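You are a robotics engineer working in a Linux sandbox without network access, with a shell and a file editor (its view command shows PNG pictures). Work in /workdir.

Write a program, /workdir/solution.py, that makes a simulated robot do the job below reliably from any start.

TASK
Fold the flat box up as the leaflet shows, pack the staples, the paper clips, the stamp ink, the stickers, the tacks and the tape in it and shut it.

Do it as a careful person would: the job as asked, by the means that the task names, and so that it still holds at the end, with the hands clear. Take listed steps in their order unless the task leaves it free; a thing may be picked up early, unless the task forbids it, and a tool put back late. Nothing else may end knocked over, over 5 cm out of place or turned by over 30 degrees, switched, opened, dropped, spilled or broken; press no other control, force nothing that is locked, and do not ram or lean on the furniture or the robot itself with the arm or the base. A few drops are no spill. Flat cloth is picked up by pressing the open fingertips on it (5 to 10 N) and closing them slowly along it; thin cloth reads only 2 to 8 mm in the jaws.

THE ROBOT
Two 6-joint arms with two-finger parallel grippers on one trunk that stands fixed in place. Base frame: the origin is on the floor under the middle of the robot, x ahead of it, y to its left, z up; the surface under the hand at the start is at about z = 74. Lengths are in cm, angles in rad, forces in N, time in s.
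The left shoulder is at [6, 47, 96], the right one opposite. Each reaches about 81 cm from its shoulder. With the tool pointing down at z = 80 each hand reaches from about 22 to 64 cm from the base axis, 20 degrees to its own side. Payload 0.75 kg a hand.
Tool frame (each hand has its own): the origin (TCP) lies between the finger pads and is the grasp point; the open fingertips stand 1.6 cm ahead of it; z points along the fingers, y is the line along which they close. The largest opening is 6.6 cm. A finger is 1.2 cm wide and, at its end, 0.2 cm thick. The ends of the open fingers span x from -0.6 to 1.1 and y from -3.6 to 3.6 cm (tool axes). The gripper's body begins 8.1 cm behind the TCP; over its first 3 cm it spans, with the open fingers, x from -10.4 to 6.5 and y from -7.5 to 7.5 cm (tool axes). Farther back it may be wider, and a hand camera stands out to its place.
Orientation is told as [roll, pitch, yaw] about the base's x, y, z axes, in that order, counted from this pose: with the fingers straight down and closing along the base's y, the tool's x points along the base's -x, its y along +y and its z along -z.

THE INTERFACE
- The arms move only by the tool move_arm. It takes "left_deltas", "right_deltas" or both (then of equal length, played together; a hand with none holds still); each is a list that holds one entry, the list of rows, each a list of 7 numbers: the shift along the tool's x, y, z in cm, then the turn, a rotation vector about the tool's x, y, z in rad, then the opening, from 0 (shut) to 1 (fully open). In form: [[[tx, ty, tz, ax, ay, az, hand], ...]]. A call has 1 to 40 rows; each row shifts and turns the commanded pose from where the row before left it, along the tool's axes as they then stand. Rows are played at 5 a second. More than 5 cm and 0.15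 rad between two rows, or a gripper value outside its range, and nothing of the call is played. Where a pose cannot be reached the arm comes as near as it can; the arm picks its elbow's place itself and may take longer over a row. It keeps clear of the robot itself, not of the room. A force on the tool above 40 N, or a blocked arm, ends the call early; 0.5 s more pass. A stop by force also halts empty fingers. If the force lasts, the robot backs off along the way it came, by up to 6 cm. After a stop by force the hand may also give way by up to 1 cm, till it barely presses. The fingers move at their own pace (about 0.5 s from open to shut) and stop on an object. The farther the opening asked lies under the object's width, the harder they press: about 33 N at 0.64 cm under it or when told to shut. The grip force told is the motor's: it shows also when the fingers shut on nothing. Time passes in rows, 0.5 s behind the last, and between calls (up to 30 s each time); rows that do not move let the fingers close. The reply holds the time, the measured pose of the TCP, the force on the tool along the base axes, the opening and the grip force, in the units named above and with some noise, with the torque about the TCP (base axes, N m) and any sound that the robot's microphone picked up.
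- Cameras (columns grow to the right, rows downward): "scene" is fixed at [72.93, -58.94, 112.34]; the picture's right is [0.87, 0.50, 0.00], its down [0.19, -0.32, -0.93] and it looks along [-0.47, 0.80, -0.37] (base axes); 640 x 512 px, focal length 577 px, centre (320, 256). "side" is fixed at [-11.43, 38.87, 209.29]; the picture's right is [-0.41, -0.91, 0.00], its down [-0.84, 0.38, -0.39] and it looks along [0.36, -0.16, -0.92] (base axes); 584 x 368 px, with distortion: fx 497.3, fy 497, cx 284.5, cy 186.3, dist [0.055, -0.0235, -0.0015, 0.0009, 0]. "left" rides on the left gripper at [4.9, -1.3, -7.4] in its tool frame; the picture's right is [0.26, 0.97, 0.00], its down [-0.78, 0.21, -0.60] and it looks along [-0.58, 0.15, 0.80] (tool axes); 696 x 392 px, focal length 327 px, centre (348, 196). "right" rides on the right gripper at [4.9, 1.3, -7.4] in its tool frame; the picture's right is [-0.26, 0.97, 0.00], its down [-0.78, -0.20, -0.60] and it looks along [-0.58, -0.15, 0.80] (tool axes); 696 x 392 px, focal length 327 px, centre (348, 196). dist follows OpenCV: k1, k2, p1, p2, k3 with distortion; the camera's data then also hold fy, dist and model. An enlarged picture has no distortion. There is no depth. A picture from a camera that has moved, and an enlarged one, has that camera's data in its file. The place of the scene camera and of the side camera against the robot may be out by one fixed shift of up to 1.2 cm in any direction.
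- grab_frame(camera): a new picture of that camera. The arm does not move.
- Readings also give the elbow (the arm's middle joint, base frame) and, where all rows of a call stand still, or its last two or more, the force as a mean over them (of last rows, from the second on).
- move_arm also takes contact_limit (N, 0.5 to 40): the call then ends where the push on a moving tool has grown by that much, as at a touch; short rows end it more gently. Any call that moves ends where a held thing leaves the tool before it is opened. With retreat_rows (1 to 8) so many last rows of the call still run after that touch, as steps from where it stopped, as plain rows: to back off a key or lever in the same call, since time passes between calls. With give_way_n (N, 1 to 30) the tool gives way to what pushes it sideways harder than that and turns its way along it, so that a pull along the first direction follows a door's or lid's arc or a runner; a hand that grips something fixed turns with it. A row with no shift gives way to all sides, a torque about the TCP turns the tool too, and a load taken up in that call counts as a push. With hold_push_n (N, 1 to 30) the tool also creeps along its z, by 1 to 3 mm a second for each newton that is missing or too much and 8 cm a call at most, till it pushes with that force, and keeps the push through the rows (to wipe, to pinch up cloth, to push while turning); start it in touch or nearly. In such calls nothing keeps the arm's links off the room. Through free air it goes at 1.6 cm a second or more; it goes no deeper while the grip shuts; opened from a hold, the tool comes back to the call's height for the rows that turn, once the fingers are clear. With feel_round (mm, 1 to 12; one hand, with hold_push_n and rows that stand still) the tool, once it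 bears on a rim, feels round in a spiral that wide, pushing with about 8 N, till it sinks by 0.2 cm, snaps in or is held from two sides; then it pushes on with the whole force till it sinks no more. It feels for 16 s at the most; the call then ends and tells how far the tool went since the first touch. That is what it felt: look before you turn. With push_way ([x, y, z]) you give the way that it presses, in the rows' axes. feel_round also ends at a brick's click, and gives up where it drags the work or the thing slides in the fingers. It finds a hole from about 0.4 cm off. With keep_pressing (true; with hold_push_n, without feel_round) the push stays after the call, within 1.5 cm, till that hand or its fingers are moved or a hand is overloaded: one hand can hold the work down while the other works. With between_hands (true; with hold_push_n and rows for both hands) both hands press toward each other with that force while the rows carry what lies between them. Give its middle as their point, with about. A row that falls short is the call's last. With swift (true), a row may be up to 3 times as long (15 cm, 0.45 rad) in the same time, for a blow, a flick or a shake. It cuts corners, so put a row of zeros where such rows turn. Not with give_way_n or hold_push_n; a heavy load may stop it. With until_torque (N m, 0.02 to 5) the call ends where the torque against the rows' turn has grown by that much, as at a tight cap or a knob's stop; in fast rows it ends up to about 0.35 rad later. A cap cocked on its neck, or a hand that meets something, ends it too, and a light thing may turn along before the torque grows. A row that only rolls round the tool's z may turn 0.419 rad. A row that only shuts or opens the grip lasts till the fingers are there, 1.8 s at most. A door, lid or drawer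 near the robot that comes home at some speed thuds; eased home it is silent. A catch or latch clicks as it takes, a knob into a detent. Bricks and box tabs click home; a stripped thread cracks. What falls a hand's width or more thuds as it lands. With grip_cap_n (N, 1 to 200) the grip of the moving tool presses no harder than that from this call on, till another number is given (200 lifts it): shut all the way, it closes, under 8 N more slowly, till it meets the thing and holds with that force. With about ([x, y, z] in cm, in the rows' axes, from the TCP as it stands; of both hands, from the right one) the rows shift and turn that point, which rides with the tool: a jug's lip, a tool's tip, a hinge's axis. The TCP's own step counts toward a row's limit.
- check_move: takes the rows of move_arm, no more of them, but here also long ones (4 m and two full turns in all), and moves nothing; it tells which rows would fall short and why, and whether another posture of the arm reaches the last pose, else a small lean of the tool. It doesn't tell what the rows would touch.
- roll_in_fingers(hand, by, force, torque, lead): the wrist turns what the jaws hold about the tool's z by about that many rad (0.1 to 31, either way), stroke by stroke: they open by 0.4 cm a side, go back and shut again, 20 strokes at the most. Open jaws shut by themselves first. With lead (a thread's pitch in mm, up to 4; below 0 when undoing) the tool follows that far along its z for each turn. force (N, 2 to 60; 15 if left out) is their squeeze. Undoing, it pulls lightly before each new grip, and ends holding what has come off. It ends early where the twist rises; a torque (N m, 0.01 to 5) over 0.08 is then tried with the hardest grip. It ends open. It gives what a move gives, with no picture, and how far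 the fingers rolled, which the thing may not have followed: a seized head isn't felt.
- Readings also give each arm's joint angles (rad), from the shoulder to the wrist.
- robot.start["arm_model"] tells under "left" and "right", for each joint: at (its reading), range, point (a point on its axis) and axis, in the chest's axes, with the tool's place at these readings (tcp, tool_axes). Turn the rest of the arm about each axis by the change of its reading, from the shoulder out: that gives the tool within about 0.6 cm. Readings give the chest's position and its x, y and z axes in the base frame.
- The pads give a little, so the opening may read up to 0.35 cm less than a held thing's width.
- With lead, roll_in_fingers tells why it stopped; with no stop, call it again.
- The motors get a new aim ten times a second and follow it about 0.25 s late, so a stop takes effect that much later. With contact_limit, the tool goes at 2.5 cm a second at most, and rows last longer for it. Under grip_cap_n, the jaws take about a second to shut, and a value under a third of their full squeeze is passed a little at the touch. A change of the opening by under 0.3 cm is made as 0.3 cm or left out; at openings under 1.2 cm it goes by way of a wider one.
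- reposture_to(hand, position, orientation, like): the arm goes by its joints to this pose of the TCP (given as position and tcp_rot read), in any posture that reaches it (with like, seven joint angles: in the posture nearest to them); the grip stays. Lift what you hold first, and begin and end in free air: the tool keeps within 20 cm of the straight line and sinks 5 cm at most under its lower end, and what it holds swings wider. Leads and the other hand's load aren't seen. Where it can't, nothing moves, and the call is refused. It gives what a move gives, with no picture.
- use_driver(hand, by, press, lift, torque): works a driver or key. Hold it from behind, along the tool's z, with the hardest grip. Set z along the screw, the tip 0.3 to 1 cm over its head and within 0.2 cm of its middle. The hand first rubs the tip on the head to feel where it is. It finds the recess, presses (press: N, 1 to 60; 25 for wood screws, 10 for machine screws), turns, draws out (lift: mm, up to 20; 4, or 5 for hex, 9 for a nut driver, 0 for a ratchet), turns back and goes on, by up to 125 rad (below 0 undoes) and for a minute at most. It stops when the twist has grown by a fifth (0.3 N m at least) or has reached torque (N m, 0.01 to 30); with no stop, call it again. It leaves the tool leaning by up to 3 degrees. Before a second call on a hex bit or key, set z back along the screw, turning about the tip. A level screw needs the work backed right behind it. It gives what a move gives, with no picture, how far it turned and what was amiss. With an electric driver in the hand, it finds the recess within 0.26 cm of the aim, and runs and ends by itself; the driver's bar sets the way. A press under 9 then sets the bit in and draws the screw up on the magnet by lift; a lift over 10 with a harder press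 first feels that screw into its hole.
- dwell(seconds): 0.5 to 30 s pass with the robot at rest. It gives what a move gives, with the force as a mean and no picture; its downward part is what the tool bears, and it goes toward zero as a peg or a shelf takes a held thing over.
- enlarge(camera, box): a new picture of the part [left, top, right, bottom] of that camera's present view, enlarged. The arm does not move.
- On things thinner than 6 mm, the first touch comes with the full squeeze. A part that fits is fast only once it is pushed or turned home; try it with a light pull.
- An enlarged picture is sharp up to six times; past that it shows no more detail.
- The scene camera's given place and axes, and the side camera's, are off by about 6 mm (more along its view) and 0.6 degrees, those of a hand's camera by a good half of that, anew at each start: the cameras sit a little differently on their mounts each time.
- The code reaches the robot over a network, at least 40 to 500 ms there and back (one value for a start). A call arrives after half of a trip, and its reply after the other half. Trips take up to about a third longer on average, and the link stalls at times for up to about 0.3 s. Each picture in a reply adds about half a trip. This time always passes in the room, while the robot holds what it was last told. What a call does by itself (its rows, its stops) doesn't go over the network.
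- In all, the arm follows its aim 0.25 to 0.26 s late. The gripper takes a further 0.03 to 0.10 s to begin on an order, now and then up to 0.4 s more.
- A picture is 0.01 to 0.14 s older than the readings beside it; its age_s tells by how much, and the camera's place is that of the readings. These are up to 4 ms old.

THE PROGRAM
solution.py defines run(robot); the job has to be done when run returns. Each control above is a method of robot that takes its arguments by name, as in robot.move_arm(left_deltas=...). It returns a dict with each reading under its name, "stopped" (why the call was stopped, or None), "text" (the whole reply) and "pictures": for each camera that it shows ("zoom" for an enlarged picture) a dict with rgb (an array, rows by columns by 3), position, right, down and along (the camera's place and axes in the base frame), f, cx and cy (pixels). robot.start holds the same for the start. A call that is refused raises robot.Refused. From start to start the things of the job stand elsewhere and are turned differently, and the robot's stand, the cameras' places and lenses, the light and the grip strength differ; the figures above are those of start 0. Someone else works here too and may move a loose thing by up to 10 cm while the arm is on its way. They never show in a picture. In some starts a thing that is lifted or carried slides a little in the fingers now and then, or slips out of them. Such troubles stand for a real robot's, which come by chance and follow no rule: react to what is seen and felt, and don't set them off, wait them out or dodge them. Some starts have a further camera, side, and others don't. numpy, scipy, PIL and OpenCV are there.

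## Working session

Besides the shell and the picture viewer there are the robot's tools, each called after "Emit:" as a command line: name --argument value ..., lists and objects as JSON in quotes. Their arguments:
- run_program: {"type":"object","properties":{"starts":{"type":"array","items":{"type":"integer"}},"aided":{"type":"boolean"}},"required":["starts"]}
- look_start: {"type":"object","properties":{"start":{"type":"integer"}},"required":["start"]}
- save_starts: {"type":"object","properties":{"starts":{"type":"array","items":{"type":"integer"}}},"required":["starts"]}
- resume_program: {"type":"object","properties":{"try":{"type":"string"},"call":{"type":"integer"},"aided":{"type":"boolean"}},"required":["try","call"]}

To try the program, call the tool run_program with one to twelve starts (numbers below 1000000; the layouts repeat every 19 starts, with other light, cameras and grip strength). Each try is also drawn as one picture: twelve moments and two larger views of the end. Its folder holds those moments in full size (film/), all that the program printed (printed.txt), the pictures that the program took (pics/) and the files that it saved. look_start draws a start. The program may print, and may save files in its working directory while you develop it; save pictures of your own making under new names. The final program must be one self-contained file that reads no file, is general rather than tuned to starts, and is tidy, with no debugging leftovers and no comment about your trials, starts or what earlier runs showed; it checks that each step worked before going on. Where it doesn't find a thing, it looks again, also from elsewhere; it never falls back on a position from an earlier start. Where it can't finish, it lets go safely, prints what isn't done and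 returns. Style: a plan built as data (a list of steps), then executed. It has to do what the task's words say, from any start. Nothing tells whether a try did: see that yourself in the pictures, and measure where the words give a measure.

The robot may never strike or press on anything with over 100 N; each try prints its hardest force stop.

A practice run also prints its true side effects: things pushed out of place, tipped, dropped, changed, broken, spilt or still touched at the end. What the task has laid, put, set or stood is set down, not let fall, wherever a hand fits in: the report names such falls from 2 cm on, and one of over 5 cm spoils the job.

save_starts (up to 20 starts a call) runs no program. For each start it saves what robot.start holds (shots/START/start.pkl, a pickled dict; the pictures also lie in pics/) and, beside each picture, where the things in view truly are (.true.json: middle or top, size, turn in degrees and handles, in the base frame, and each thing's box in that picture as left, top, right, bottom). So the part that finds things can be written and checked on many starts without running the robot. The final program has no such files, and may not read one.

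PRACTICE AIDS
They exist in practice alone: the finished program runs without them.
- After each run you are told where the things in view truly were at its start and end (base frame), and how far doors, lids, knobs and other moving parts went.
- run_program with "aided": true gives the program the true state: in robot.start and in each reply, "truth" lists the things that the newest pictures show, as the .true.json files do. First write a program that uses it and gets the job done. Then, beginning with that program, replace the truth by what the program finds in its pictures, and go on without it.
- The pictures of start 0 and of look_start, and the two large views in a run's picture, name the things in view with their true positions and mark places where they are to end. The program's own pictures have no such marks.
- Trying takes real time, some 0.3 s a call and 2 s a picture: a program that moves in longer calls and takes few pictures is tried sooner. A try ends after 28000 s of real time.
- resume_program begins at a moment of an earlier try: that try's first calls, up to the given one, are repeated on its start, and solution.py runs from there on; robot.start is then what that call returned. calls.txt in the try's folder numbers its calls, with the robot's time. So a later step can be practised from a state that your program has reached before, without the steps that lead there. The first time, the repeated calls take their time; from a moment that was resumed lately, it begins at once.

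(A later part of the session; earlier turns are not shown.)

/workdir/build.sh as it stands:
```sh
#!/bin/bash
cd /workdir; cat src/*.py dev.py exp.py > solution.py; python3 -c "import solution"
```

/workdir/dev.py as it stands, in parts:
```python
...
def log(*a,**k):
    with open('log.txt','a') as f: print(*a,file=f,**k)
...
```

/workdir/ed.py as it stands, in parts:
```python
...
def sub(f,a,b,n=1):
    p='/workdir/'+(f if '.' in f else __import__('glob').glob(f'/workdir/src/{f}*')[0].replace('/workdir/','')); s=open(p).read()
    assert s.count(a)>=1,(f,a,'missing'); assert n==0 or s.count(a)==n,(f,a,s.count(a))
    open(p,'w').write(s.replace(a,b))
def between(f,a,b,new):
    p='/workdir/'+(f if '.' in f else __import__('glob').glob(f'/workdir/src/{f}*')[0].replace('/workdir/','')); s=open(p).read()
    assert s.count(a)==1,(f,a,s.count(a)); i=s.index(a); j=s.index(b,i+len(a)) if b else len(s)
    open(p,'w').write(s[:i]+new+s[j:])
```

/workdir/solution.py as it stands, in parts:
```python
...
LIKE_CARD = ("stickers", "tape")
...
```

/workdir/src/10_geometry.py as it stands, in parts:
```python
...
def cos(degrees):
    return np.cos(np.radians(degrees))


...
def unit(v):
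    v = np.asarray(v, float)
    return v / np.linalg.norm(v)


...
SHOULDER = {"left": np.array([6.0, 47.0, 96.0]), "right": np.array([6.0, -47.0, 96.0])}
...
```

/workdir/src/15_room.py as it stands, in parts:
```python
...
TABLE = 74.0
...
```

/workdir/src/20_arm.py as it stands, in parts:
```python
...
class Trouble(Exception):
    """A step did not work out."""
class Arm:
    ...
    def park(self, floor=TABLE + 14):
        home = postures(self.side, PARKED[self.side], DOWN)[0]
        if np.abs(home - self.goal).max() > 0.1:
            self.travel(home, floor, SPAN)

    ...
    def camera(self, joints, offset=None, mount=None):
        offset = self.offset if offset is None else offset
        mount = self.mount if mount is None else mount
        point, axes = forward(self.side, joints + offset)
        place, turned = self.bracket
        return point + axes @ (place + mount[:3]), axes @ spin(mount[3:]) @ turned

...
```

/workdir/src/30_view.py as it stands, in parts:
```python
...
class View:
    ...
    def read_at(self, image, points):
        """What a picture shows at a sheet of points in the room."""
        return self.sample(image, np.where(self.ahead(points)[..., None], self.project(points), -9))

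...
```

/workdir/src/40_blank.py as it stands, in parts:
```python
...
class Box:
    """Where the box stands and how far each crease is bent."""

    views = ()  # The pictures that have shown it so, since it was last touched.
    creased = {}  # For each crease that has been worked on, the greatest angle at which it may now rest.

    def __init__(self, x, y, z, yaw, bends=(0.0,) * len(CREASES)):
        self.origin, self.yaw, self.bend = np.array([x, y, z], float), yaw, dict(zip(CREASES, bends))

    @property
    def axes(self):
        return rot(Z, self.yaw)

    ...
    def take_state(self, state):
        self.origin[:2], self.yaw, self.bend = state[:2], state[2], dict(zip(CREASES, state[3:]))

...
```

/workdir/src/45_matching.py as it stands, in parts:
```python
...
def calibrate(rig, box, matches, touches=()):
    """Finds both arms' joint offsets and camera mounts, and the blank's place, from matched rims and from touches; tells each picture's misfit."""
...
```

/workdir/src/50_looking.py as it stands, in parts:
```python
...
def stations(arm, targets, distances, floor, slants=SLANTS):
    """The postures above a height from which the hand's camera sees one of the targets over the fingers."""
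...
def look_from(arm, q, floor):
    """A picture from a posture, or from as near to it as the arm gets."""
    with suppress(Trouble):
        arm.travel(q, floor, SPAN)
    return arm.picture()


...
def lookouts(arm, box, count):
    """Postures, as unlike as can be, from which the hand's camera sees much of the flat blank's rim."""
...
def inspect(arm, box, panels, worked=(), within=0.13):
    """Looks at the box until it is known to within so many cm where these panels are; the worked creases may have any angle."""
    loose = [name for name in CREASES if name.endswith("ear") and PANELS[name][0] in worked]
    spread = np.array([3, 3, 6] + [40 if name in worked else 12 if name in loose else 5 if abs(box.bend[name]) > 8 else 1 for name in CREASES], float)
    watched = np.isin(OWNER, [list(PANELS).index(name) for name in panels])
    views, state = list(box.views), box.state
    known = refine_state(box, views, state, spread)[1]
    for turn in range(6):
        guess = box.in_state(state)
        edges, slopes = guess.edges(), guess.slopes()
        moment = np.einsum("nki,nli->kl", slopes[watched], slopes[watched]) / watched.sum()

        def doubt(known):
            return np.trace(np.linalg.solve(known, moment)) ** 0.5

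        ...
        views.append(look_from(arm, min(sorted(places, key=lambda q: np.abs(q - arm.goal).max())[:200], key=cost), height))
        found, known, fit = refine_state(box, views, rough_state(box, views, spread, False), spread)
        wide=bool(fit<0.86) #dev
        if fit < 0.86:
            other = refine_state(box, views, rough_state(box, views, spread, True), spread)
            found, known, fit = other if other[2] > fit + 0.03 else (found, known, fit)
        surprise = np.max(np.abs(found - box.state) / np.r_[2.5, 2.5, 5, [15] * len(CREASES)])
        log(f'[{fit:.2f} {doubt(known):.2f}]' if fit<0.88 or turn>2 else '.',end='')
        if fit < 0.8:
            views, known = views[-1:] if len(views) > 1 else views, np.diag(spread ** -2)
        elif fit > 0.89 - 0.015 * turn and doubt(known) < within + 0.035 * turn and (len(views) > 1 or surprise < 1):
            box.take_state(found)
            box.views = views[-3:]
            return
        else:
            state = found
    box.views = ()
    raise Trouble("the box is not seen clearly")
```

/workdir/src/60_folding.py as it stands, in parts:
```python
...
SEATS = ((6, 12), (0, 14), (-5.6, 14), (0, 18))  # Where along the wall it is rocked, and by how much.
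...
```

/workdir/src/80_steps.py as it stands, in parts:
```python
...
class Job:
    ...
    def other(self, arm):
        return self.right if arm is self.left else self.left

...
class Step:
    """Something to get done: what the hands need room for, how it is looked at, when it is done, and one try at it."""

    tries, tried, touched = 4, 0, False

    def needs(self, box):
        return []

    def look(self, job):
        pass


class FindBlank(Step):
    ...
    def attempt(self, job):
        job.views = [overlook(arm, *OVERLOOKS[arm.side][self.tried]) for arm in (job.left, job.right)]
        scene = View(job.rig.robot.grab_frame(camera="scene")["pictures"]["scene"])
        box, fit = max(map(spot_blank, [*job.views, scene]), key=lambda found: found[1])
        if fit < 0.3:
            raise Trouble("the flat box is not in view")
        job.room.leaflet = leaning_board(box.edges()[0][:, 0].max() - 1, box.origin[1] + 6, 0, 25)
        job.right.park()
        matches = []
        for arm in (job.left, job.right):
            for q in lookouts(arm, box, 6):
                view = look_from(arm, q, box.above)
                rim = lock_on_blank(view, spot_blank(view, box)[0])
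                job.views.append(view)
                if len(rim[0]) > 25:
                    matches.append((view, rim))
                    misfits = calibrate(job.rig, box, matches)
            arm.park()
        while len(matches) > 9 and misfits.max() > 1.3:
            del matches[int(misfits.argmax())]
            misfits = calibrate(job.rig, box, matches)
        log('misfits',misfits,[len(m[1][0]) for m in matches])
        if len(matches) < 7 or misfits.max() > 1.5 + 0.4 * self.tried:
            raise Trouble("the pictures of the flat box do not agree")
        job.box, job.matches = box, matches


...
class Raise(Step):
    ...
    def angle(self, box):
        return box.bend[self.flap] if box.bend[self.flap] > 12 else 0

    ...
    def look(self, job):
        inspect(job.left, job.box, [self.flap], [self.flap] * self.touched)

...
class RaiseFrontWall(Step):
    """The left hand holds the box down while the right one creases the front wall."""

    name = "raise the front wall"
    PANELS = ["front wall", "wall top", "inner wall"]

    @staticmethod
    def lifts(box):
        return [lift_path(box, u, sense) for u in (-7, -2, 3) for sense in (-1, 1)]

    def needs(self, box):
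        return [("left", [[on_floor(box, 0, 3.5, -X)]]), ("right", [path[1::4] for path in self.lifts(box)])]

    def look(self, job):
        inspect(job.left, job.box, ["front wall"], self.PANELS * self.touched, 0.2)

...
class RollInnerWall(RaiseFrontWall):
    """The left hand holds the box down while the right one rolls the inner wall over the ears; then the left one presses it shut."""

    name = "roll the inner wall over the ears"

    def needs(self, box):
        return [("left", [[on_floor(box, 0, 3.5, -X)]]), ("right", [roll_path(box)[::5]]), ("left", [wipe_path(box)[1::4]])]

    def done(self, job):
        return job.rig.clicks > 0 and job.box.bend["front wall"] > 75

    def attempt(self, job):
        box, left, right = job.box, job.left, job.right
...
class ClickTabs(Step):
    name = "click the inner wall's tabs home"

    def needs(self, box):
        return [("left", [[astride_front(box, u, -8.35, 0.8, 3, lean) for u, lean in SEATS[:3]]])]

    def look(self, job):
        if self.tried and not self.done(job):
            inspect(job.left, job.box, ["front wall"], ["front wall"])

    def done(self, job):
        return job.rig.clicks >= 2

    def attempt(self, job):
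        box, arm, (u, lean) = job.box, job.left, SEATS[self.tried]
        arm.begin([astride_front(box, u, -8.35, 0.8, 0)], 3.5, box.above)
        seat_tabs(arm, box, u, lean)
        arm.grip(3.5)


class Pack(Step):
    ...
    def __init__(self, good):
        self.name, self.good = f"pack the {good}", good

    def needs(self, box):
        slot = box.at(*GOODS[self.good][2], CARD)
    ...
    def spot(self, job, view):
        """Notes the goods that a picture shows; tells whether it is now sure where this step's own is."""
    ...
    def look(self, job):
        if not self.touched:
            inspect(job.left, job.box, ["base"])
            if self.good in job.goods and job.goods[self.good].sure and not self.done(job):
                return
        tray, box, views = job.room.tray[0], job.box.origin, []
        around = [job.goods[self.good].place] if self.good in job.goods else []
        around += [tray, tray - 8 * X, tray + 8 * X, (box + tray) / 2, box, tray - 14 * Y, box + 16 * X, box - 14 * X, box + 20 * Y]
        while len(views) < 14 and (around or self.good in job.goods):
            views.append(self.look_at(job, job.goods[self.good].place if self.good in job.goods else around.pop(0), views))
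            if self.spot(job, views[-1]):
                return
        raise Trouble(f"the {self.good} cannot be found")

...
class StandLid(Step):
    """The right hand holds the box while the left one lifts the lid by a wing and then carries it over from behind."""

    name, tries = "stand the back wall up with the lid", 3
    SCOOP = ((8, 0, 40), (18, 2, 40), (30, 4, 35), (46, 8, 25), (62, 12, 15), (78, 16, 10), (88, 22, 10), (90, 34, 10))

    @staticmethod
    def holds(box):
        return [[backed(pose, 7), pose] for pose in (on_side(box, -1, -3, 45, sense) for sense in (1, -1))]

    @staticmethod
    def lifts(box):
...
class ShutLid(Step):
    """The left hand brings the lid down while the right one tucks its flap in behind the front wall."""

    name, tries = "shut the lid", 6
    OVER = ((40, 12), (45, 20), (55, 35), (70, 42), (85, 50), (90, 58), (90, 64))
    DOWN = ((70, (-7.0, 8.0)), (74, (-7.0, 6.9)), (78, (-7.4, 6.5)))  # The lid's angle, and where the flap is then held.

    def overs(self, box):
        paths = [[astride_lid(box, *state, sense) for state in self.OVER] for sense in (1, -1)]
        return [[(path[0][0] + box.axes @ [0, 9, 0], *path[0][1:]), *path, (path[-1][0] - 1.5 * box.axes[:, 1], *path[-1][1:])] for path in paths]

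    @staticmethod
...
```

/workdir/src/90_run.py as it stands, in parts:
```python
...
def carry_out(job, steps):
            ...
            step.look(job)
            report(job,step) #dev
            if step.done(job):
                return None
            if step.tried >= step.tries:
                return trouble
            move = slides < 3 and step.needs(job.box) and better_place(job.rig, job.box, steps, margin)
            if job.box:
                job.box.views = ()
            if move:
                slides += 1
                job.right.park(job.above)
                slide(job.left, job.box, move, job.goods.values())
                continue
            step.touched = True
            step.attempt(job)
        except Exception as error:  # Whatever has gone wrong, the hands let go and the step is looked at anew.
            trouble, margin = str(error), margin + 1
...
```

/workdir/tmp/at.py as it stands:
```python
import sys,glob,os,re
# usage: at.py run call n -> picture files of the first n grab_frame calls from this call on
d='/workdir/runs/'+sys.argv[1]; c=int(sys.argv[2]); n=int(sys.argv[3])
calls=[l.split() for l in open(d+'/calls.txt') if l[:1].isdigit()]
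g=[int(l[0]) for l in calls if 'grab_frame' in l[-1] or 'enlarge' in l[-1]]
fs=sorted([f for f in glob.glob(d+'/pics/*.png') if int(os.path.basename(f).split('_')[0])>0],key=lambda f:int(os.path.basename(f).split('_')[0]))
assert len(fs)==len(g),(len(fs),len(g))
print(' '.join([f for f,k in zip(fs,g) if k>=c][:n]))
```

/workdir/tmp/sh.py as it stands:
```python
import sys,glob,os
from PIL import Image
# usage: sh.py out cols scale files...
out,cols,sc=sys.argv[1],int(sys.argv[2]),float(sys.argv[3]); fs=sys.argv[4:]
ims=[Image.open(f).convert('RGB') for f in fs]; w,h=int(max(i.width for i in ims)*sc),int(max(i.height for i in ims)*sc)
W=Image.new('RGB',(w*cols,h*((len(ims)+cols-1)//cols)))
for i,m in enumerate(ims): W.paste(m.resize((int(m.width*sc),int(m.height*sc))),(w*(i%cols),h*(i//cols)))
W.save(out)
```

```bash
cd /workdir && cat src/60_folding.py
```

```text
# ---------------------------------------------------------------- folding flaps

PIN_FORCE = 20


def rest_after(angle):
    """Where a crease springs back to after it has been bent so far."""
    return 0.59 * angle


class Flap:
    """A flap that rises from a panel lying on the table, and one place along its crease to work at."""

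    def __init__(self, box, crease, out, width, sense=1):
        self.box, self.width, self.sense = box, width, sense
        self.hinge, self.out = np.array([*crease, 0.0]), np.array([*out, 0.0])
        self.in_line = unit((box.at(self.hinge) - SHOULDER["left"]) * [1, 1, 0]) @ box.axes @ self.out > cos(22)

    def edge(self, angle, short=0.0):
        """How far out and how high the flap's underside is at its free edge."""
        along, off = self.width - short, CARD / 2
        return np.array([along * cos(angle) + off * sin(angle), off + along * sin(angle) - off * cos(angle)])

    def hand(self, place, lean, across=0.0, opening=None):
        """The pose with the fingers' end at (out, height), leaning over the parent panel; across > 0 means the inner finger."""
        axes = self.box.axes @ rot(np.cross(self.out, Z), lean) @ frame(-Z, -self.sense * self.out)
        point = self.box.at(self.hinge + place[0] * self.out + place[1] * Z)
        way = unit((by_tip(point, axes, self.sense * across)[0] - SHOULDER["left"]) * [1, 1, 0])
        if self.in_line:
            aside = -np.degrees(np.arctan(np.cross(way, Z) @ axes[:, 2] / (np.cross(way, Z) @ axes[:, 0])))
            axes, point = axes @ rot(Y, aside), point + Z * 0.5 * abs(sin(aside))
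        pose = by_tip(point, axes, self.sense * across)
        return pose if opening is None else (*pose, opening)

    def finger(self, arm, which):
        """How far out and how high the inner (1) or the outer (-1) finger's end is."""
        point, axes = arm.pose()
        end = point + axes @ [TIP_X, which * self.sense * arm.reading("opening") / 2, TIP_Z] - self.box.at(self.hinge)
        return np.array([end @ self.box.axes @ self.out, end[2]])

    def key_poses(self, angle):
        """The poses that a stroke passes through, as far as room and reach go."""
        start = self.edge(angle)[0] + 0.5 - SPAN / 2 if angle else self.width - 2.8
        return [self.hand((start, 7), 0), self.hand((start, CARD / 2), -2), self.hand((-2.4, CARD), 49, 1.0, 2.0)]

    def straddle(self, arm, angle, doubt):
        """Comes down astride the flap and pins its parent; a raised flap is first drawn in by its edge. Tells where the pin is."""
        reach, height = self.edge(angle)
        wide = SPAN if angle else min(SPAN, reach + 1.3)
        beside = reach - 0.1 * height if angle else reach + (wide - reach) * 0.4
        if angle:
            arm.move(*[self.hand((reach + doubt + 0.3, z), -2, -SPAN / 2, SPAN) for z in (height + 1, 1.0)], grip_cap_n=200)
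            self.hinge -= self.out * doubt
        pin = np.array([beside - wide, CARD])
        arm.move(self.hand(pin + [0, 0.8], -2, wide / 2, wide), step=1.5 if angle else 2.5, grip_cap_n=200)
        arm.settle()
        for force in (7, PIN_FORCE, PIN_FORCE):
            arm.push = (-Z * force, self.sense * wide / 4)
            arm.move(self.hand(pin, -2.3, wide / 2), step=0.3)
            self.hinge += Z * (self.finger(arm, 1)[1] - CARD)
            if force == PIN_FORCE < arm.reading("contact_force")[2] + 5:
                break
        log(tell(f'dz {self.hinge[2]:.1f}', arm, self), end=' ')
        return pin

    def bear(self, arm, poses, across, force=PIN_FORCE + 3, slant=0.0, most=24, **options):
        """Moves through poses on the pinning finger, and eases its push as it leans: pressed hard, it would stick in the card."""
        felt = 0
        for part in [poses[first:first + 5] for first in range(0, len(poses), 5)] + [None]:
            if not part and felt < 27:
                break
            arm.push = (-force * (Z + slant * self.box.axes @ self.out), self.sense * across)
            try:
                arm.move(*part or poses[-1:], turn=0.147, **options)
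                if arm.reading("contact_force")[2] < 4 and force > 15:  # The controller has let up, as it does when card leaves the jaws.
                    log('LETUP',end=' ') #dev
                    arm.anchor()
                    arm.move((part or poses)[-1], **options)
                felt = arm.reading("contact_force")[2]
            except Trouble:  # The stroke goes on more gently: drawn out half way, the hand would take the box along.
                log('GOON',end=' ') #dev
                felt = 32
            force = max(force + 0.7 * (np.clip(felt, 8, most) - felt), 12)
            log(f"{felt:.0f}",end=' ')


def lever(arm, flap, angle, doubt, lean=49):
    """One finger holds the parent panel down while the other levers the flap up by its edge; tells how far, or None.
    The hand comes back upright before it lifts: a leaning finger that has pressed on the card takes it along."""
    pin = flap.straddle(arm, angle, doubt)
    reach, height = flap.edge(angle)
    least = reach - 1.2
    arm.grip(least, grip_cap_n=8 if angle else 10)
    gap, reached = arm.reading("opening"), None
    if gap > least + 0.5:
        flap.hinge += flap.out * (flap.finger(arm, -1)[0] - reach + 0.1 * height + 0.1)
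        log(tell('shut', arm, flap), end=' ')
        pin[0] = flap.finger(arm, 1)[0]
        shares = np.linspace(0, 1, 15) ** 1.3
        tilting = [flap.hand(pin, share * (lean + 2.5) - 2.5, gap / 2 - 0.3 * share) for share in shares]
        flap.bear(arm, tilting, gap / 2, slant=0 if angle else 0.3, most=24 if angle else 17)
        arm.hold(2.5)
        gap, moved = arm.reading("opening"), flap.finger(arm, 1)[0] - pin[0]
        if not angle:
            flap.hinge += flap.out * moved
        else:
            pin[0] += moved
        if gap > least + 0.3 or angle:
            reached = lean + np.degrees(np.arccos(np.clip((gap + 0.5 + pin[0] * cos(lean)) / flap.width, 0, 0.9)) if angle else np.arcsin(-pin[0] * sin(lean) / flap.width))
        log(tell(f'tilt {reached and round(reached)}', arm, flap), end=' ')
        returning = [flap.hand(pin, a, wide / 2, wide) for a, wide in np.linspace((lean, gap), (15, SPAN), 6)[1:]]
        flap.bear(arm, returning, gap / 2, 12)
        log(tell('back', arm, flap))
    arm.push = Arm.push
    arm.move(flap.hand(pin + [0.8, 2.5], 10, SPAN / 2, SPAN), turn=0.147, grip_cap_n=200)
    return reached


def fold(arm, flap, angle, doubt, to, hold=6):
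    """One finger holds the parent panel down while the other folds a raised flap over and lets it come back; tells how far."""
    pin, height = flap.straddle(arm, angle, doubt), flap.edge(angle)[1]

    def between(a):
        edge, face = flap.edge(a) - pin, flap.edge(a, 1.6) - pin
        early = np.degrees(np.arctan2(edge[1], edge[0]) - np.arcsin(min(height * (1 - (a - angle) / 150) / np.linalg.norm(edge), 1)))
        lean = np.clip(np.degrees(np.arctan2(face[1], face[0])), 0, 50)
        lean = np.clip(early, 0, lean) if a < 115 else lean
        across, up = np.array([cos(lean), sin(lean)]), np.array([-sin(lean), cos(lean)])
        points = np.array([flap.edge(a, short) - pin for short in np.linspace(0, flap.width, 40)])
        points = points[points @ up > -0.05]
        gap = min(np.max(points @ across - 0.1 * points @ up) - 0.2, SPAN)
        return flap.hand(pin, lean, gap / 2, gap), edge @ across

    arc = []
    for a in np.linspace(angle, to, int((to - angle) / 9) + 2)[1:]:
        pose, room = between(a)
        if room < 0.35:
            break
        arc.append(pose)
        reached = a
    flap.bear(arm, arc, 2.0, step=1.0)
    log(tell(f'over {reached:.0f}', arm, flap), end=' ')
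    arm.hold(hold)
    log(tell('held', arm, flap), end=' ')
    flap.bear(arm, [between(a)[0] for a in np.linspace(reached, rest_after(reached) - 8, 6)[1:]], 2.0, 14, step=1.0)
    log(tell('back', arm, flap))
    arm.push = Arm.push
    arm.move(flap.hand((flap.edge(rest_after(reached))[0] - 0.8, 3), 5, 0, SPAN), flap.hand((0, 7), 0), turn=0.147)
    return reached


def ear_paths(box, s, t, sense, to=162, free=104):
    """The poses that pinch an ear of a raised side (s: left -1, right 1; t: front -1, back 1) and turn it in, and those that let it come back.
    It is let go before it is square: the box may have turned with it, and the hand would then unbend it."""
    hand = "left" if s < 0 else "right"
    begin, side = box.bend[f"{hand} {'front' if t < 0 else 'back'} ear"], np.clip(box.bend[f"{hand} side"], 78, 92)
    begin = max(begin, 0.45 * begin)
    turning = [on_ear(box, s, t, sense, a, 80) for a in begin + (to - begin) * np.linspace(0, 1, 29)[1:] ** 0.6]
    back = [on_ear(box, s, t, sense, a, 80) for a in np.linspace(to, free, 7)[1:]]
    return [on_ear(box, s, t, sense, begin, side), *turning], [*back, on_ear(box, s, t, sense, free, 92)]


def on_ear(box, s, t, sense, angle, side):
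    tilt = rot(Y, s * (90 - side))
    point = [s * 10.15, 0, CARD / 2] + tilt @ [-s * 4.6 * sin(angle), t * (8.25 + 4.6 * cos(angle)), 3.55]
    return (*box.place(by_tip(point, tilt @ rot(Z, s * t * angle) @ frame(-Z, sense * X))), 0)


def pinch(arm, pose, opening):
    """Goes to a pose with the fingers open and shuts them on the card."""
    arm.move((*pose[:2], opening))
    arm.grip(0, grip_cap_n=200)
    if arm.reading("opening") < 0.1:
        arm.grip(opening)
        raise Trouble(f"the {arm.side} hand missed the card")


def hold_down(arm, pose, force):
    """Presses the open fingers on the card and leaves them there."""
    arm.move(backed(pose, 0.7))
    arm.push = (-Z * force, 0.0)
    arm.move(pose, step=0.3)


def on_floor(box, u, v, across):
    return (*box.place(by_tip((u, v, CARD), frame(-Z, across))), SPAN)


# ---------------------------------------------------------------- the double front wall

# How far outside and inside the front wall the fingers are, and how high, as they wipe the inner wall down to it.
WIPE = ((1.6, 3.0, 8.0), (1.6, 3.0, 4.9), (0.3, 3.0, 4.6), (0.3, 3.0, 3.4), (0.3, 2.9, 2.1), (0.3, 2.8, 0.8))
SEATS = ((6, 12), (0, 14), (-5.6, 14), (0, 18))  # Where along the wall it is rocked, and by how much.
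WALL_LEAN = 40


def front_wall(box, u, sense):
    wall = Flap(box, (u, -8.65), (0, -1), 5.4, sense)
    wall.in_line = False
    return wall


def polar(radius, angle):
    return radius * np.array([cos(angle), sin(angle)])


def lift_path(box, u, sense):
    """The poses in which a leaning hand gets under the inner wall and swings the whole front wall up by it."""
    wall, angle = front_wall(box, u, sense), box.bend["front wall"]
    edge = polar(6.0, angle) + polar(5.15, angle + box.bend["wall top"] + box.bend["inner wall"])
    radius, begin = np.linalg.norm(edge) - 1.0, np.degrees(np.arctan2(edge[1], edge[0]))
    low = max(edge[1] - 1.4, 0.7)
    places = [(edge[0] + 1.5, low + 1.5), (edge[0] + 1.2, low), (edge[0] - 0.6, low)]
    places += [polar(radius, begin + turn) for turn in np.linspace(6, 92 - angle, 7)]
    places += [polar(radius, begin + turn) for turn in (65 - angle, 45 - angle)]
    return [wall.hand(place, -WALL_LEAN, 0, 0) for place in (*places, places[-1] + [3, 2])]


def crease_paths(box, sense):
    """The poses in which a hand pinches the inner wall down to the crease atop the front wall, bends that, and lets it come back."""
    wall, angle = front_wall(box, 0, sense), box.bend["front wall"]
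    way = angle + box.bend["wall top"] + box.bend["inner wall"]
    parts = [(angle, way)], np.linspace((angle, way), (36, 138), 7)[1:], [(40, 120), (42, 104)]
    return [[wall.hand(polar(5.4, a) - polar(0.4, b) + [0, CARD / 2], b - 90, 0, 0) for a, b in part] for part in parts]


def roll_path(box, u=-7.5, gap=3.5):
    """The poses in which the upper finger lays the inner wall over while the lower one follows and pushes the front wall upright."""
    wall, angle = front_wall(box, u, -1), np.clip(box.bend["front wall"], 30, 75)
    bend = np.clip(box.bend["wall top"] + box.bend["inner wall"], 55, 80)
    upright = (89, 88, 2.1)
    states = [*np.linspace((angle, bend, 1.6), upright, 5), *np.linspace(upright, (93, 116, 2.1), 4)[1:]]
    places = [polar(5.5, a) + polar(0.6, a + 0.72 * b) + polar(r, a + b) + polar(0.3, a + b - 90) for a, b, r in states]
    return [wall.hand(place, -WALL_LEAN, gap / 2, gap) for place in (places[0] + polar(2.5, angle + bend - 90), *places)]


def wipe_path(box, u=7.5):
    return [astride_front(box, u, -8.65 + (inner - outer) / 2, z, inner + outer) for outer, inner, z in WIPE]


def astride_front(box, u, v, z, gap, lean=0):
    return (*box.place(by_tip((u, v, z), rot(X, -lean) @ frame(-Z, Y))), gap)


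def work_shut(arm, box, u=7.5):
    """Rocks and regrips the pinched double wall while its tabs stick on the floor."""
    for lean in (0, -10, 10):
        if arm.reading("opening") > 1.6:
            arm.move(astride_front(box, u, -8.35, 1.2, 0, lean), turn=0.05)
            arm.hold(1)
            say(f'rock {lean}',arm,box) #dev
        if arm.reading("opening") > 1.6:
            arm.grip(arm.reading("opening") + 0.4)
            arm.grip(0)
            arm.hold(2)
            say('regrip',arm,box) #dev


def seat_tabs(arm, box, u, lean):
    """Pinches the double wall at its foot and rocks it, so that the inner finger drags the tabs down into their slots."""
    upright = astride_front(box, u, -8.35, 0.8, 0)
    arm.move(upright[:2], step=1.5)
    arm.settle()
    pinch(arm, upright, arm.opening)
    say('low',arm,box) #dev
    arm.move(astride_front(box, u, -8.35, 0.8, 0, lean), turn=0.05)
    arm.hold(2)
    say('lean',arm,box) #dev
    arm.move(upright, turn=0.08)


# ---------------------------------------------------------------- the lid

def on_lid(wall, bend, along, depth=0.0):
    """Where a spot is (y, z) that lies so far along the lid from its crease and so far off its middle plane, inwards."""
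    way = wall + bend
    return np.array([8.65 + 5.4 * cos(wall) + along * cos(way) - depth * sin(way),
                     CARD / 2 + 5.4 * sin(wall) + along * sin(way) + depth * cos(way)])


def behind_lid(box, wall, bend, lean, sense, u=2.0, short=2.5):
    """The pose of a shut hand that carries the lid from behind: by its edge at first, then on its face."""
    way = max(90 - lean, wall + bend)
    place = on_lid(wall, bend, 16.5, -CARD / 2) - short * np.array([cos(way), sin(way)]) + 0.6 * np.array([cos(lean), -sin(lean)]) * sin(way)
    return (*box.place(by_tip((u, place[0], max(place[1], 0.8)), rot(X, -lean) @ frame(-Z, sense * X))), 0)


def on_wing(box, s, lift, sense):
    """The pose that pinches a wing's far end while the lid is lifted so far."""
    tilt, hinge = rot(X, lift), np.array([0, 8.65, CARD / 2])
    inward = rot(Y, -s * 7)
    point = hinge + tilt @ ([s * 9.7, 25.0 - 8.65, 0] + inward @ [0, 0, 2.4])
    return (*box.place(by_tip(point, tilt @ inward @ rot(X, -20) @ frame(-Z, sense * X))), 0)


def on_side(box, s, v, lean, sense):
    """The pose that pinches a raised side."""
    return (*box.place(by_tip((s * 10.2, v, 3.7), rot(X, lean) @ frame(-Z, sense * X))), 0)


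def from_front(box, place, sense):
    """The pose of a shut hand that leans out of the lid's way, its end at (y, z)."""
    return (*box.place(by_tip((0, *place), rot(X, 48) @ frame(-Z, sense * Y))), 0)


def on_flap(lid, bend):
    """A spot (y, z) on the outside of the lid's flap."""
    way = 90 + lid + bend
    return on_lid(90, lid, 16.4) + 3.0 * np.array([cos(way), sin(way)]) + 0.3 * np.array([sin(way), -cos(way)])


def astride_lid(box, wall, bend, sense):
    """The pose of an open hand with one finger on the lid and the other behind the back wall."""
    lean, place = np.interp(wall + bend, (65, 140), (50, 35)), on_lid(wall, bend, 5.75, -CARD / 2)
    place[0] = max(place[0], 3.4)
    return (*box.place(by_tip((0, *place), rot(X, -lean) @ frame(-Z, sense * Y), -sense * SPAN / 2)), SPAN)
```

```bash
cd /workdir && cat src/70_goods.py; python3 tmp/sh.py tmp/o.png 4 0.5 $(python3 tmp/at.py 130_start114 760 16)
```

```text
# ---------------------------------------------------------------- the goods

# Length, width and height; the span of hues; the place in the box.
GOODS = {
    "staples": ((5.0, 2.8, 1.8), (115, 170), (5.6, -2.9)),
    "paper clips": ((5.4, 3.6, 2.0), (205, 236), (-5.4, -2.5)),
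    "stamp ink": ((5.6, 2.6, 2.6), (245, 285), (0.0, 3.3)),
    "stickers": ((4.0, 4.0, 1.8), (42, 60), (5.8, 2.6)),
    "tacks": ((4.2, 3.2, 2.0), (-20, 14), (-5.9, 3.0)),
    "tape": ((4.2, 4.2, 1.8), (33, 42), (0.2, -2.2)),
}
LIKE_CARD = ("stickers", "tape")


class Good:
    """One of the goods as it was seen: the middle of its foot, its yaw, and its size as it lies."""

    sure = False  # Whether the whole of it was in sight.

    def __init__(self, name, place, yaw, size):
        self.name, self.place, self.yaw, self.size = name, np.array(place, float), yaw, np.array(size)

    def corners(self):
        turns = np.arange(0, 360, 22.5)
        plan = np.c_[cos(turns), sin(turns)] if self.name == "tape" else np.array([(1, 1), (-1, 1), (-1, -1), (1, -1)])
        return self.place + np.array([(*corner, z) for corner in plan / 2 for z in (0, 1)]) * self.size @ rot(Z, self.yaw).T

    def clearance(self, points):
        local = np.abs((points - self.place) @ rot(Z, self.yaw)) - self.size * [0.5, 0.5, 1]
        return local.max(-1)

    def turned_from(self, other):
        alike = 90 if self.size[0] == self.size[1] else 180
        return 0.0 if self.name == "tape" else (self.yaw - other.yaw + alike / 2) % alike - alike / 2

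    def differs(self, other):
        return abs(self.turned_from(other)) > 12 or np.linalg.norm(self.place - other.place) > 1.0 or self.size[2] != other.size[2]

    def move_with(self, taking, putting):
        turn = putting[1] @ taking[1].T
        self.place = putting[0] + turn @ (self.place - taking[0])
        self.yaw += np.degrees(turn_of(turn)[2])

    def inside(self, box):
        """Whether it lies in the box, clear of where the lid's wings and flap will come."""
        return bool(np.all(np.abs((self.corners() - box.origin) @ box.axes) < [9.4, 7.6, 5.0]))


def floor_at(room, box, point):
    local = (point - box.origin) @ box.axes
    return TABLE + (TRAY_FLOOR if room.off_tray(point) < 0 else CARD if abs(local[0]) < 10 and -9 < local[1] < 31 else 0)


def paint_of(box, view, name, spare):
    """The pixels that have the colour of one of the goods, washed out by glare or not; and the hues of the strong ones."""
    low, high = GOODS[name][1]
    hue, strength, value = cv2.split(cv2.cvtColor(view.colour, cv2.COLOR_RGB2HSV))
    hue, strong = (hue + 40) % 360 - 40, (strength > 0.32) & (value > 0.17)
    if name in LIKE_CARD:
        card = cv2.dilate(view.cover(box.panels()), np.ones((7, 7), np.uint8)) > 0
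        if np.any(card & strong):
            strong &= ~card | (strength > np.median(strength[card & strong]) + 0.09) & (value > 0.5)
        painted = strong & (hue > low - spare) & (hue < high + spare) | (value > 1.0) & (strength > 0.08) & (hue > low - 15) & (hue < high + 5)
    else:
        painted = (hue > low) & (hue < high) & (strong | (strength > 0.15) & (strength * value > 0.115))
    return cv2.morphologyEx(np.uint8(painted), cv2.MORPH_OPEN, np.ones((2, 2), np.uint8)), np.where(strong, hue, np.nan)


def patches(box, view, name):
    """The outlines of the patches that may be one of the goods, each with the painted pixels; a neighbour of a like colour is parted off."""
    (low, high), found = GOODS[name][1], {}
    for spare, bridge in ((5, 0.7), (5, 0.1), (0, 0.7))[:3 if name in LIKE_CARD else 1]:
        painted, hue = paint_of(box, view, name, spare)
        reach = int(bridge * view.focal / (view.point[2] - TABLE)) * 2 + 1
        count, labels = cv2.connectedComponents(cv2.dilate(painted, cv2.getStructuringElement(cv2.MORPH_ELLIPSE, (reach, reach))))
        for label in range(1, count):
            rows, columns = np.nonzero((labels == label) & (painted > 0))
            hues = hue[rows, columns][~np.isnan(hue[rows, columns])]
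            if len(hues) < 0.3 * len(rows) or low < np.median(hues) < high:
                outline = cv2.convexHull(np.int32(np.c_[columns, rows]))
                found.setdefault(tuple(np.array(cv2.boundingRect(outline)) // 3), (outline, painted))
    return found.values()


def spot_good(room, box, view, name):
    """One of the goods as a hand's picture shows it; None where it does not show."""
    size, found = GOODS[name][0], []
    for outline, painted in patches(box, view, name):
        ground = view.on_plane(outline[:, 0], TABLE + 1.4)
        middle = (ground.min(0) + ground.max(0)) / 2
        if room.support(middle) > -10 and room.clearance(middle, False) > 0 and 4 < cv2.contourArea(np.float32(ground[:, :2])) < 60:
            good, fit = fit_good(view, name, size, outline, [*middle[:2], floor_at(room, box, middle)])
            centre = good.place + np.array([[(x, y, size[2]) for x, y in product((-0.6, 0, 0.6), repeat=2)]])
            if fit > 0.5 and (name not in LIKE_CARD or (name == "tape") == (view.read_at(painted, centre).mean() < 0.2)):
                around = np.r_[good.corners() + 0.1 * (good.corners() - good.place), ground]
                whole = np.all(np.abs(view.project(around) - view.centre) < view.size / 2 - 2) and view.arm.unhidden(view.joints + view.arm.offset, around).all()
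                good.sure = bool(whole and fit > (0.84 if good.size[2] == size[2] else 0.9))
                good.fit=fit #dev
                found.append((fit, good))
    return max(found, key=lambda item: item[0])[1] if found else None


def fit_good(view, name, size, outline, place):
    """Lays a thing's shape over an outline in a picture: upright if that fits, else on the face that fits best."""
    outline = np.float32(outline)

    def overlap(pose, lying):
        shape = cv2.convexHull(np.float32(view.project(Good(name, [*pose[:2], place[2]], pose[2], lying).corners())))
        common = cv2.intersectConvexConvex(shape, outline)[0]
        return common / (cv2.contourArea(shape) + cv2.contourArea(outline) - common)

    faces = [size] if name == "tape" else [size, (size[0], size[2], size[1]), (size[1], size[2], size[0])]
    fits = [(*climb(lambda pose: overlap(pose, lying), [*place[:2], yaw], [0.5, 0.5, 15], 0.1), lying)
            for lying in faces for yaw in (0, 45, 90, 135)]
    pose, fit, lying = max(fits, key=lambda item: item[1] + 0.06 * (item[2] is size))
    return Good(name, [*pose[:2], place[2]], pose[2], lying), fit


def grasp(place, yaw, lean, opening):
    """The pose that holds a thing standing at a place, leaning along it."""
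    axes = rot(Z, yaw) @ rot(Y, lean) @ DOWN
    return (*by_tip(place + Z * (0.5 + 0.7 * abs(sin(lean))) + 0.4 * abs(sin(lean)) * axes[:, 2] * [1, 1, 0], axes), opening)


def takings(rig, arm, good, others, leans, turns=(0, 180)):
    """The ways in which an arm can take a thing, the best first: (worth, pose, turn, lean, width)."""
    found = []
    for turn, lean in product(range(0, 360, 45) if good.name == "tape" else turns, leans):
        width = good.size[1 if turn % 180 == 0 else 0]
        for spare in (2.4, 1.4):
            pose = grasp(good.place, good.yaw + turn, lean, min(width + spare, SPAN))
            hand = hull(pose)
            free = min([other.clearance(hand).min() for other in others] + [rig.room.clearance(hand, False).min(), 1])
            reach = leeway(arm.side, *pose[:2])
            if free > -0.3 and reach > 0 and arm.posture_for([backed(pose, 6), pose]) is not None:
                found.append((min(reach, 3) + 4 * free + spare - abs(lean) / 12 - width + good.size[1] - arm.effort([pose]) / 2, pose, turn, lean, width))
    return sorted(found, key=lambda item: -item[0])


def free_slot(box, good, others):
    """The place in the box nearest to a thing's own at which it and the fingers are clear of what is in there, and of what is to come."""
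    wanted, half = np.array(GOODS[good.name][2]), good.size[:2] / 2
    around = np.array(list(product((-1, -0.5, 0, 0.5, 1), repeat=2)))
    outline = np.r_[np.c_[around * (half + 0.1), np.ones(25)], [(0, k * (half[1] + 0.9), 1) for k in (1, -1)]]
    slots = wanted + np.array(list(product(np.arange(-12, 12.1, 0.25), np.arange(-7, 7.1, 0.25))))
    slots = slots[np.all(np.abs(slots - [0, 0.2]) + half < [8.7, 5.4], 1)]
    points, cost = box.at(outline + np.c_[slots, 0 * slots[:, 0]][:, None]), np.linalg.norm(slots - wanted, axis=1)
    packed = {other.name: other for other in others if other.sure and other.inside(box)}
    for name in GOODS.keys() - {good.name}:
        other = packed.get(name) or Good(name, box.at(*GOODS[name][2], CARD), box.yaw, GOODS[name][0])
        cost += np.clip(-other.clearance(points).min(1), 0, None) * (30 if name in packed else 3)
    return box.at(*slots[cost.argmin()], CARD)


def packing(rig, box, good, others):
    """The poses in which the left hand takes a thing and sets it in the box, and its width; None if it is out of reach."""
    slot = free_slot(box, good, others)
    square = good.size[0] == good.size[1]
    found = []
    for worth, pose, _, lean, width in takings(rig, rig.left, good, others, (0, 10, -10, 20, -20), range(0, 360, 90 if square else 180))[:24]:
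        for turn in (0, 180):
            putting = grasp(slot, box.yaw + turn, lean, width)
            found.append((worth - rig.left.effort(from_above([putting], box.above)), pose, putting, width))
    worth, *best = max(found, key=lambda item: item[0], default=[-np.inf])
    return best if worth > -np.inf else None


def handing(rig, box, good, others):
    """The poses in which the right hand brings a thing within the left one's reach, and its width."""
    room = rig.room
    spots = np.array([(x, y, TABLE) for x in np.arange(20, 50, 1.5) for y in np.arange(-16, 26, 1.5)])
    off = room.off_tray(spots)
    spots[off < 0, 2] += TRAY_FLOOR
    off = off if len(others) == len(GOODS) - 1 else np.maximum(off, 0)
    edges = box.edges()[0]
    free = np.minimum.reduce([np.abs(off) - 3.6, room.support(spots) - 1, np.linalg.norm(spots[:, None, :2] - edges[:, :2], axis=2).min(1) - 7,
                              np.abs((spots - box.origin) @ box.axes)[:, :2].max(1) - 15, *[other.clearance(spots) - 4 for other in others]])
    spots, free = spots[free > 0], free[free > 0]

    def margin(side, yaw, lean):
        pose = grasp(np.zeros(3), yaw, lean, SPAN)
        return np.minimum(leeway(side, spots + pose[0], pose[1]), room.clearance(spots[:, None] + hull(pose), False).min(1))

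    found = []
    for worth, pose, turn, lean, width in takings(rig, rig.right, good, others, (0, 15, -15, 30, -30, 45, -45), (0, 90, 180, 270)):
        for yaw in range(0, 360, 45):
            left = np.max([margin("left", yaw - turn + k, tilt) - abs(tilt) / 15 for k in (0, 180) for tilt in (0, 20, -20)], 0)
            least = np.minimum(left, margin("right", yaw, lean))
            score = worth + 2 * np.minimum(least, 3) + np.minimum(free, 1.5) - 20 * (least < 0.3)
            if len(spots):
                found.append((score.max(), pose, grasp(spots[score.argmax()], yaw, lean, width), width))
    for _, pose, putting, width in sorted(found, key=lambda item: -item[0]):
        if rig.right.posture_for(from_above([putting], TABLE + 8)) is not None:
            return pose, putting, width
    raise Trouble("neither hand can bring the thing to the box")


def take(arm, pose, width):
    arm.move(backed(pose, 3.5))
    arm.settle()
    arm.move(pose, step=1.0)
    arm.grip(0, grip_cap_n=20)
    if abs(arm.reading("opening") + 0.1 - width) > 0.45:
        arm.grip(pose[2])
        raise Trouble("the thing is not between the fingers as it was seen")
    arm.carrying = True
    arm.rise(pose[0][2] + 3)


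def put(arm, pose, width, floor):
    arm.begin([pose], None, floor)
    arm.move((pose[0] + 4 * Z, pose[1]))
    arm.move((pose[0] + Z, pose[1]), step=0.6, contact_limit=22)
    if arm.reading("opening") < width - 0.8:
        raise Trouble("the thing has slipped out of the fingers")
    arm.settle()
    arm.move(pose[:2], step=0.4)
    arm.carrying = False
    arm.grip(width + 0.9)
    arm.move(backed(pose[:2], 4))
```

View /workdir/tmp/o.png

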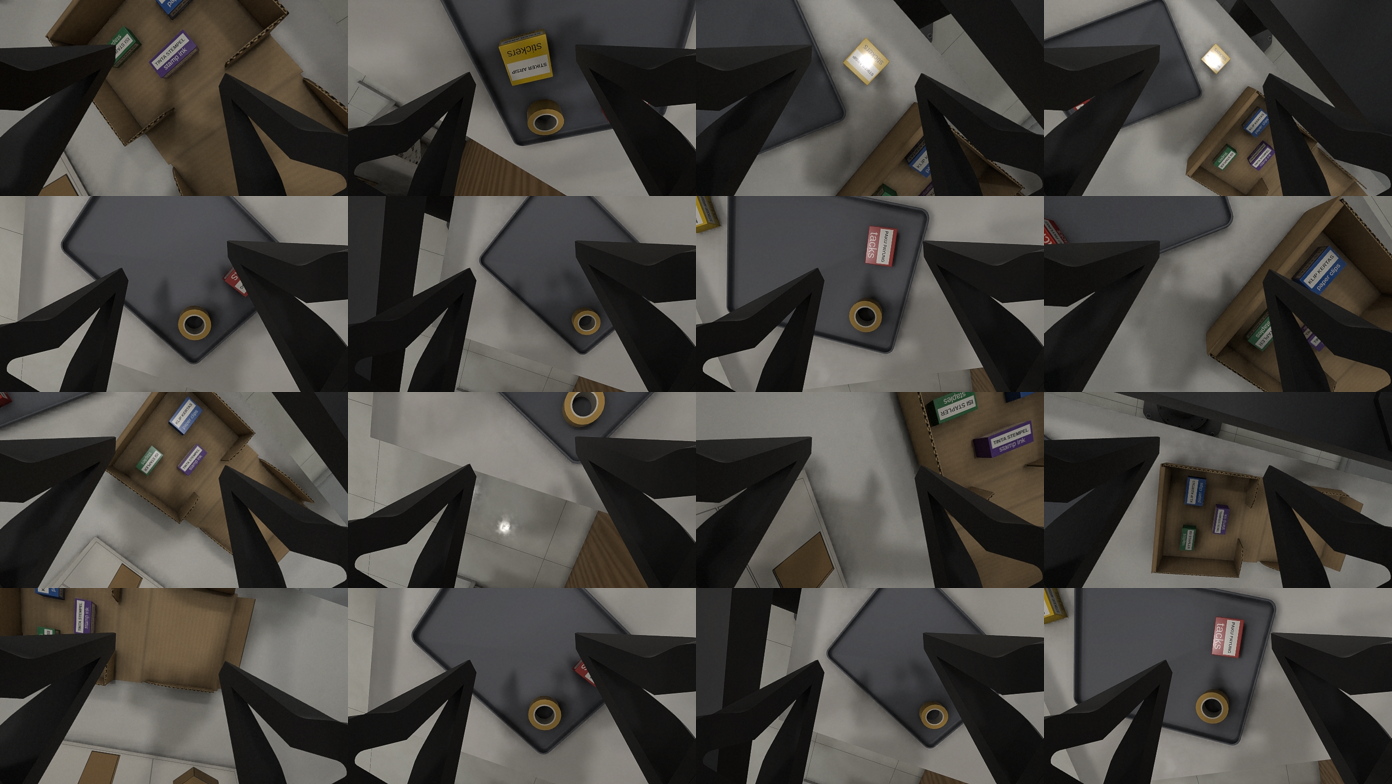

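```bash
cd /workdir && cp -r src src_bak9 && cat > e_.py <<'E'
from ed import *
sub('80','''        matches = []
        for arm in (job.left, job.right):
            for q in lookouts(arm, box, 6):''','''        matches, misfits = [], None
        for arm in (job.left, job.right):
            for q in lookouts(arm, box, 6 + 4 * self.tried):''')
between('80','        while len(matches) > 9','        job.box, job.matches = box, matches','''        for arm in [job.left, job.right] * (1 + self.tried):
            own = [index for index, (view, _) in enumerate(matches) if view.arm is arm]
            if len(own) > 4 and misfits[own].max() > 1.3:
                matches = min((matches[:index] + matches[index + 1:] for index in own), key=lambda kept: calibrate(job.rig, box, kept).mean())
                misfits = calibrate(job.rig, box, matches)
        log('misfits',misfits,[len(m[1][0]) for m in matches])
        if len(matches) < 8 or misfits.max() > 1.4 + 2.5 * self.tried:
            raise Trouble("the pictures of the flat box do not agree")
''')
sub('40','''    creased = {}''','''    unclear = 0  # How many times in a row it has not been made out.
    creased = {}''')
sub('50','''    """Looks at the box until it is known to within so many cm where these panels are; the worked creases may have any angle."""
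''','''    """Looks at the box until it is known to within so many cm where these panels are; the worked creases may have any angle.
    Each time that this fails, less is asked for."""
    coarse, lenient = 1 + min(box.unclear, 3), 0.05 * np.clip(box.unclear - 1, 0, 3)
''')
sub('50','''        if fit < 0.8:
''','''        if fit + lenient < 0.8:
''')
sub('50','''        elif fit > 0.89 - 0.015 * turn and doubt(known) < within + 0.035 * turn and (len(views) > 1 or surprise < 1):
            box.take_state(found)
            box.views = views[-3:]
''','''        elif fit + lenient > 0.89 - 0.015 * turn and doubt(known) < within + 0.035 * turn * coarse ** 2 and (len(views) > 1 or surprise < 1):
            box.take_state(found)
            box.views, box.unclear = views[-3:], 0
''')
sub('50','''    box.views = ()
    raise''','''    box.views, box.unclear = (), box.unclear + 1
    raise''')
sub('70','''            if fit > 0.5 and (name not in LIKE_CARD or (name == "tape") == (view.read_at(painted, centre).mean() < 0.2)):''',
'''            hollow = np.mean((view.read_at(painted, centre) > 0) | (view.read_at(view.light, centre) > GLARE)) < 0.2
            if fit > 0.5 and (name not in LIKE_CARD or (name == "tape") == hollow):''')
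sub('70','''LIKE_CARD = ("stickers", "tape")
''','''LIKE_CARD = ("stickers", "tape")
GLARE = 1.35
''')
sub('80','''        self.name, self.good = f"pack the {good}", good
''','''        self.name, self.good = f"pack the {good}", good
        self.last_places, self.eyes = [], []  # Where it was last known to be, and from where it has been looked for in vain.
''')
between('80','''    @staticmethod
    def look_at(job, place, earlier):''','''    def look(self, job):
        if not self.touched:
            inspect(job.left, job.box, ["base"])''','''    def look_at(self, job, place):
        """A picture of a place, as steeply from above as can be, and not from where an earlier one was taken."""
        arm = job.left if np.linalg.norm((place - SHOULDER["left"])[:2]) < 56 else job.right
        job.other(arm).park(job.above)

        def cost(q):
            way = unit(arm.camera(q - arm.offset)[0] - place)
            return 0.15 * np.abs(q - arm.goal).max() - 4 * way[2] + sum(way @ unit(eye - place) > cos(14) for eye in self.eyes)

        view = look_from(arm, min(stations(arm, [place], (22, 28, 34), job.above), key=cost, default=arm.goal), job.above)
        self.eyes.append(view.point)
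        return view

''')
between('80','''        tray, box, views = job.room.tray[0]''','''        raise Trouble(f"the {self.good} cannot''','''        if self.good in job.goods:
            self.last_places = [job.goods[self.good].place] * 2
        tray, box = job.room.tray[0], job.box.origin
        around = [*self.last_places, tray, tray - 8 * X, tray + 8 * X, (box + tray) / 2, np.r_[28, 2, TABLE], box, tray - 14 * Y,
                  box + 16 * X, box - 14 * X, box + 20 * Y]
        for _ in range(16):
            if self.good not in job.goods and not around:
                break
            if self.spot(job, self.look_at(job, job.goods[self.good].place if self.good in job.goods else around.pop(0))):
                self.eyes = []
                return
''')
sub('80','''    name = "roll the inner wall over the ears"
''','''    name, tries = "roll the inner wall over the ears", 7
''')
sub('80','name, tries = "shut the lid", 6','name, tries = "shut the lid", 8')
sub('80','tries, tried, touched = 4, 0, False','tries, tried, touched = 5, 0, False')
sub('80','''    name = "click the inner wall's tabs home"
''','''    name, tries = "click the inner wall's tabs home", len(SEATS)
''')
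sub('80','name, tries = "stand the back wall up with the lid", 3','name, tries = "stand the back wall up with the lid", 5')
E
cat ed.py; python3 e_.py && ./build.sh && diff -r src src_bak9 | grep -c '^<'; sed -n '/^class Pack/,/def done/p' src/80_steps.py; cat tmp/gall.py | head -40
```

```text
import sys,re
def sub(f,a,b,n=1):
    p='/workdir/'+(f if '.' in f else __import__('glob').glob(f'/workdir/src/{f}*')[0].replace('/workdir/','')); s=open(p).read()
    assert s.count(a)>=1,(f,a,'missing'); assert n==0 or s.count(a)==n,(f,a,s.count(a))
    open(p,'w').write(s.replace(a,b))
def between(f,a,b,new):
    p='/workdir/'+(f if '.' in f else __import__('glob').glob(f'/workdir/src/{f}*')[0].replace('/workdir/','')); s=open(p).read()
    assert s.count(a)==1,(f,a,s.count(a)); i=s.index(a); j=s.index(b,i+len(a)) if b else len(s)
    open(p,'w').write(s[:i]+new+s[j:])
41
class Pack(Step):
    """Sets one of the goods in the box; what the left hand cannot reach, the right one first brings nearer."""

    tries = 10
    hidden = None  # The thing as it stood when the hand, about to take it, could not make it out; if it is still there, it is taken.

    def __init__(self, good):
        self.name, self.good = f"pack the {good}", good
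        self.last_places, self.eyes = [], []  # Where it was last known to be, and from where it has been looked for in vain.

    def needs(self, box):
        slot = box.at(*GOODS[self.good][2], CARD)
        return [("left", [from_above([grasp(slot, box.yaw + turn, 0, 5)], box.above) for turn in (0, 180)])]

    def spot(self, job, view):
        """Notes the goods that a picture shows; tells whether it is now sure where this step's own is."""
        seen = {name: spot_good(job.room, job.box, view, name) for name in GOODS}
        for name, good in seen.items():
            known = job.goods.get(name)
            if good and (good.sure or not known or name == self.good and np.linalg.norm(good.place - known.place) > 2.5):
                job.goods[name] = good
        log('[',seen[self.good] and f'{seen[self.good].fit:.2f}'+'S'*seen[self.good].sure,']',end=' ')
        if not seen[self.good]:
            job.goods.pop(self.good, None)
        return self.good in job.goods and job.goods[self.good].sure

    def look_at(self, job, place):
        """A picture of a place, as steeply from above as can be, and not from where an earlier one was taken."""
        arm = job.left if np.linalg.norm((place - SHOULDER["left"])[:2]) < 56 else job.right
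        job.other(arm).park(job.above)

        def cost(q):
            way = unit(arm.camera(q - arm.offset)[0] - place)
            return 0.15 * np.abs(q - arm.goal).max() - 4 * way[2] + sum(way @ unit(eye - place) > cos(14) for eye in self.eyes)

        view = look_from(arm, min(stations(arm, [place], (22, 28, 34), job.above), key=cost, default=arm.goal), job.above)
        self.eyes.append(view.point)
        return view

    def look(self, job):
        if not self.touched:
            inspect(job.left, job.box, ["base"])
            if self.good in job.goods and job.goods[self.good].sure and not self.done(job):
                return
        if self.good in job.goods:
            self.last_places = [job.goods[self.good].place] * 2
        tray, box = job.room.tray[0], job.box.origin
        around = [*self.last_places, tray, tray - 8 * X, tray + 8 * X, (box + tray) / 2, np.r_[28, 2, TABLE], box, tray - 14 * Y,
                  box + 16 * X, box - 14 * X, box + 20 * Y]
        for _ in range(16):
            if self.good not in job.goods and not around:
                break
            if self.spot(job, self.look_at(job, job.goods[self.good].place if self.good in job.goods else around.pop(0))):
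                self.eyes = []
                return
        raise Trouble(f"the {self.good} cannot be found")

    def done(self, job):
import sys; sys.path[:0]=['/workdir/tmp']
from gv import *
import subprocess,time
run,snap=sys.argv[1],int(sys.argv[2]); job=load_job(run,snap)[0]
fs=subprocess.check_output(['python3','/workdir/tmp/at.py',run,sys.argv[3],sys.argv[4]],text=True).split(); ims=[]
for f in fs:
    v=load_view(job,f); im=v.rgb.copy(); t=time.time(); s=''
    for k,n in enumerate(GOODS):
        g=spot_good(job.room,job.box,v,n)
        if g: draw(im,v,g,[(0,255,0),(0,128,255),(255,0,255),(255,255,0),(255,0,0),(0,255,255)][k]); s+=f" {n[:4]}{g.fit:.2f}{'S'*g.sure}({g.place[0]:.1f},{g.place[1]:.1f})"
    print(v.name,f'{time.time()-t:.1f}s',s); ims.append(im)
sheet(ims[:6])
```

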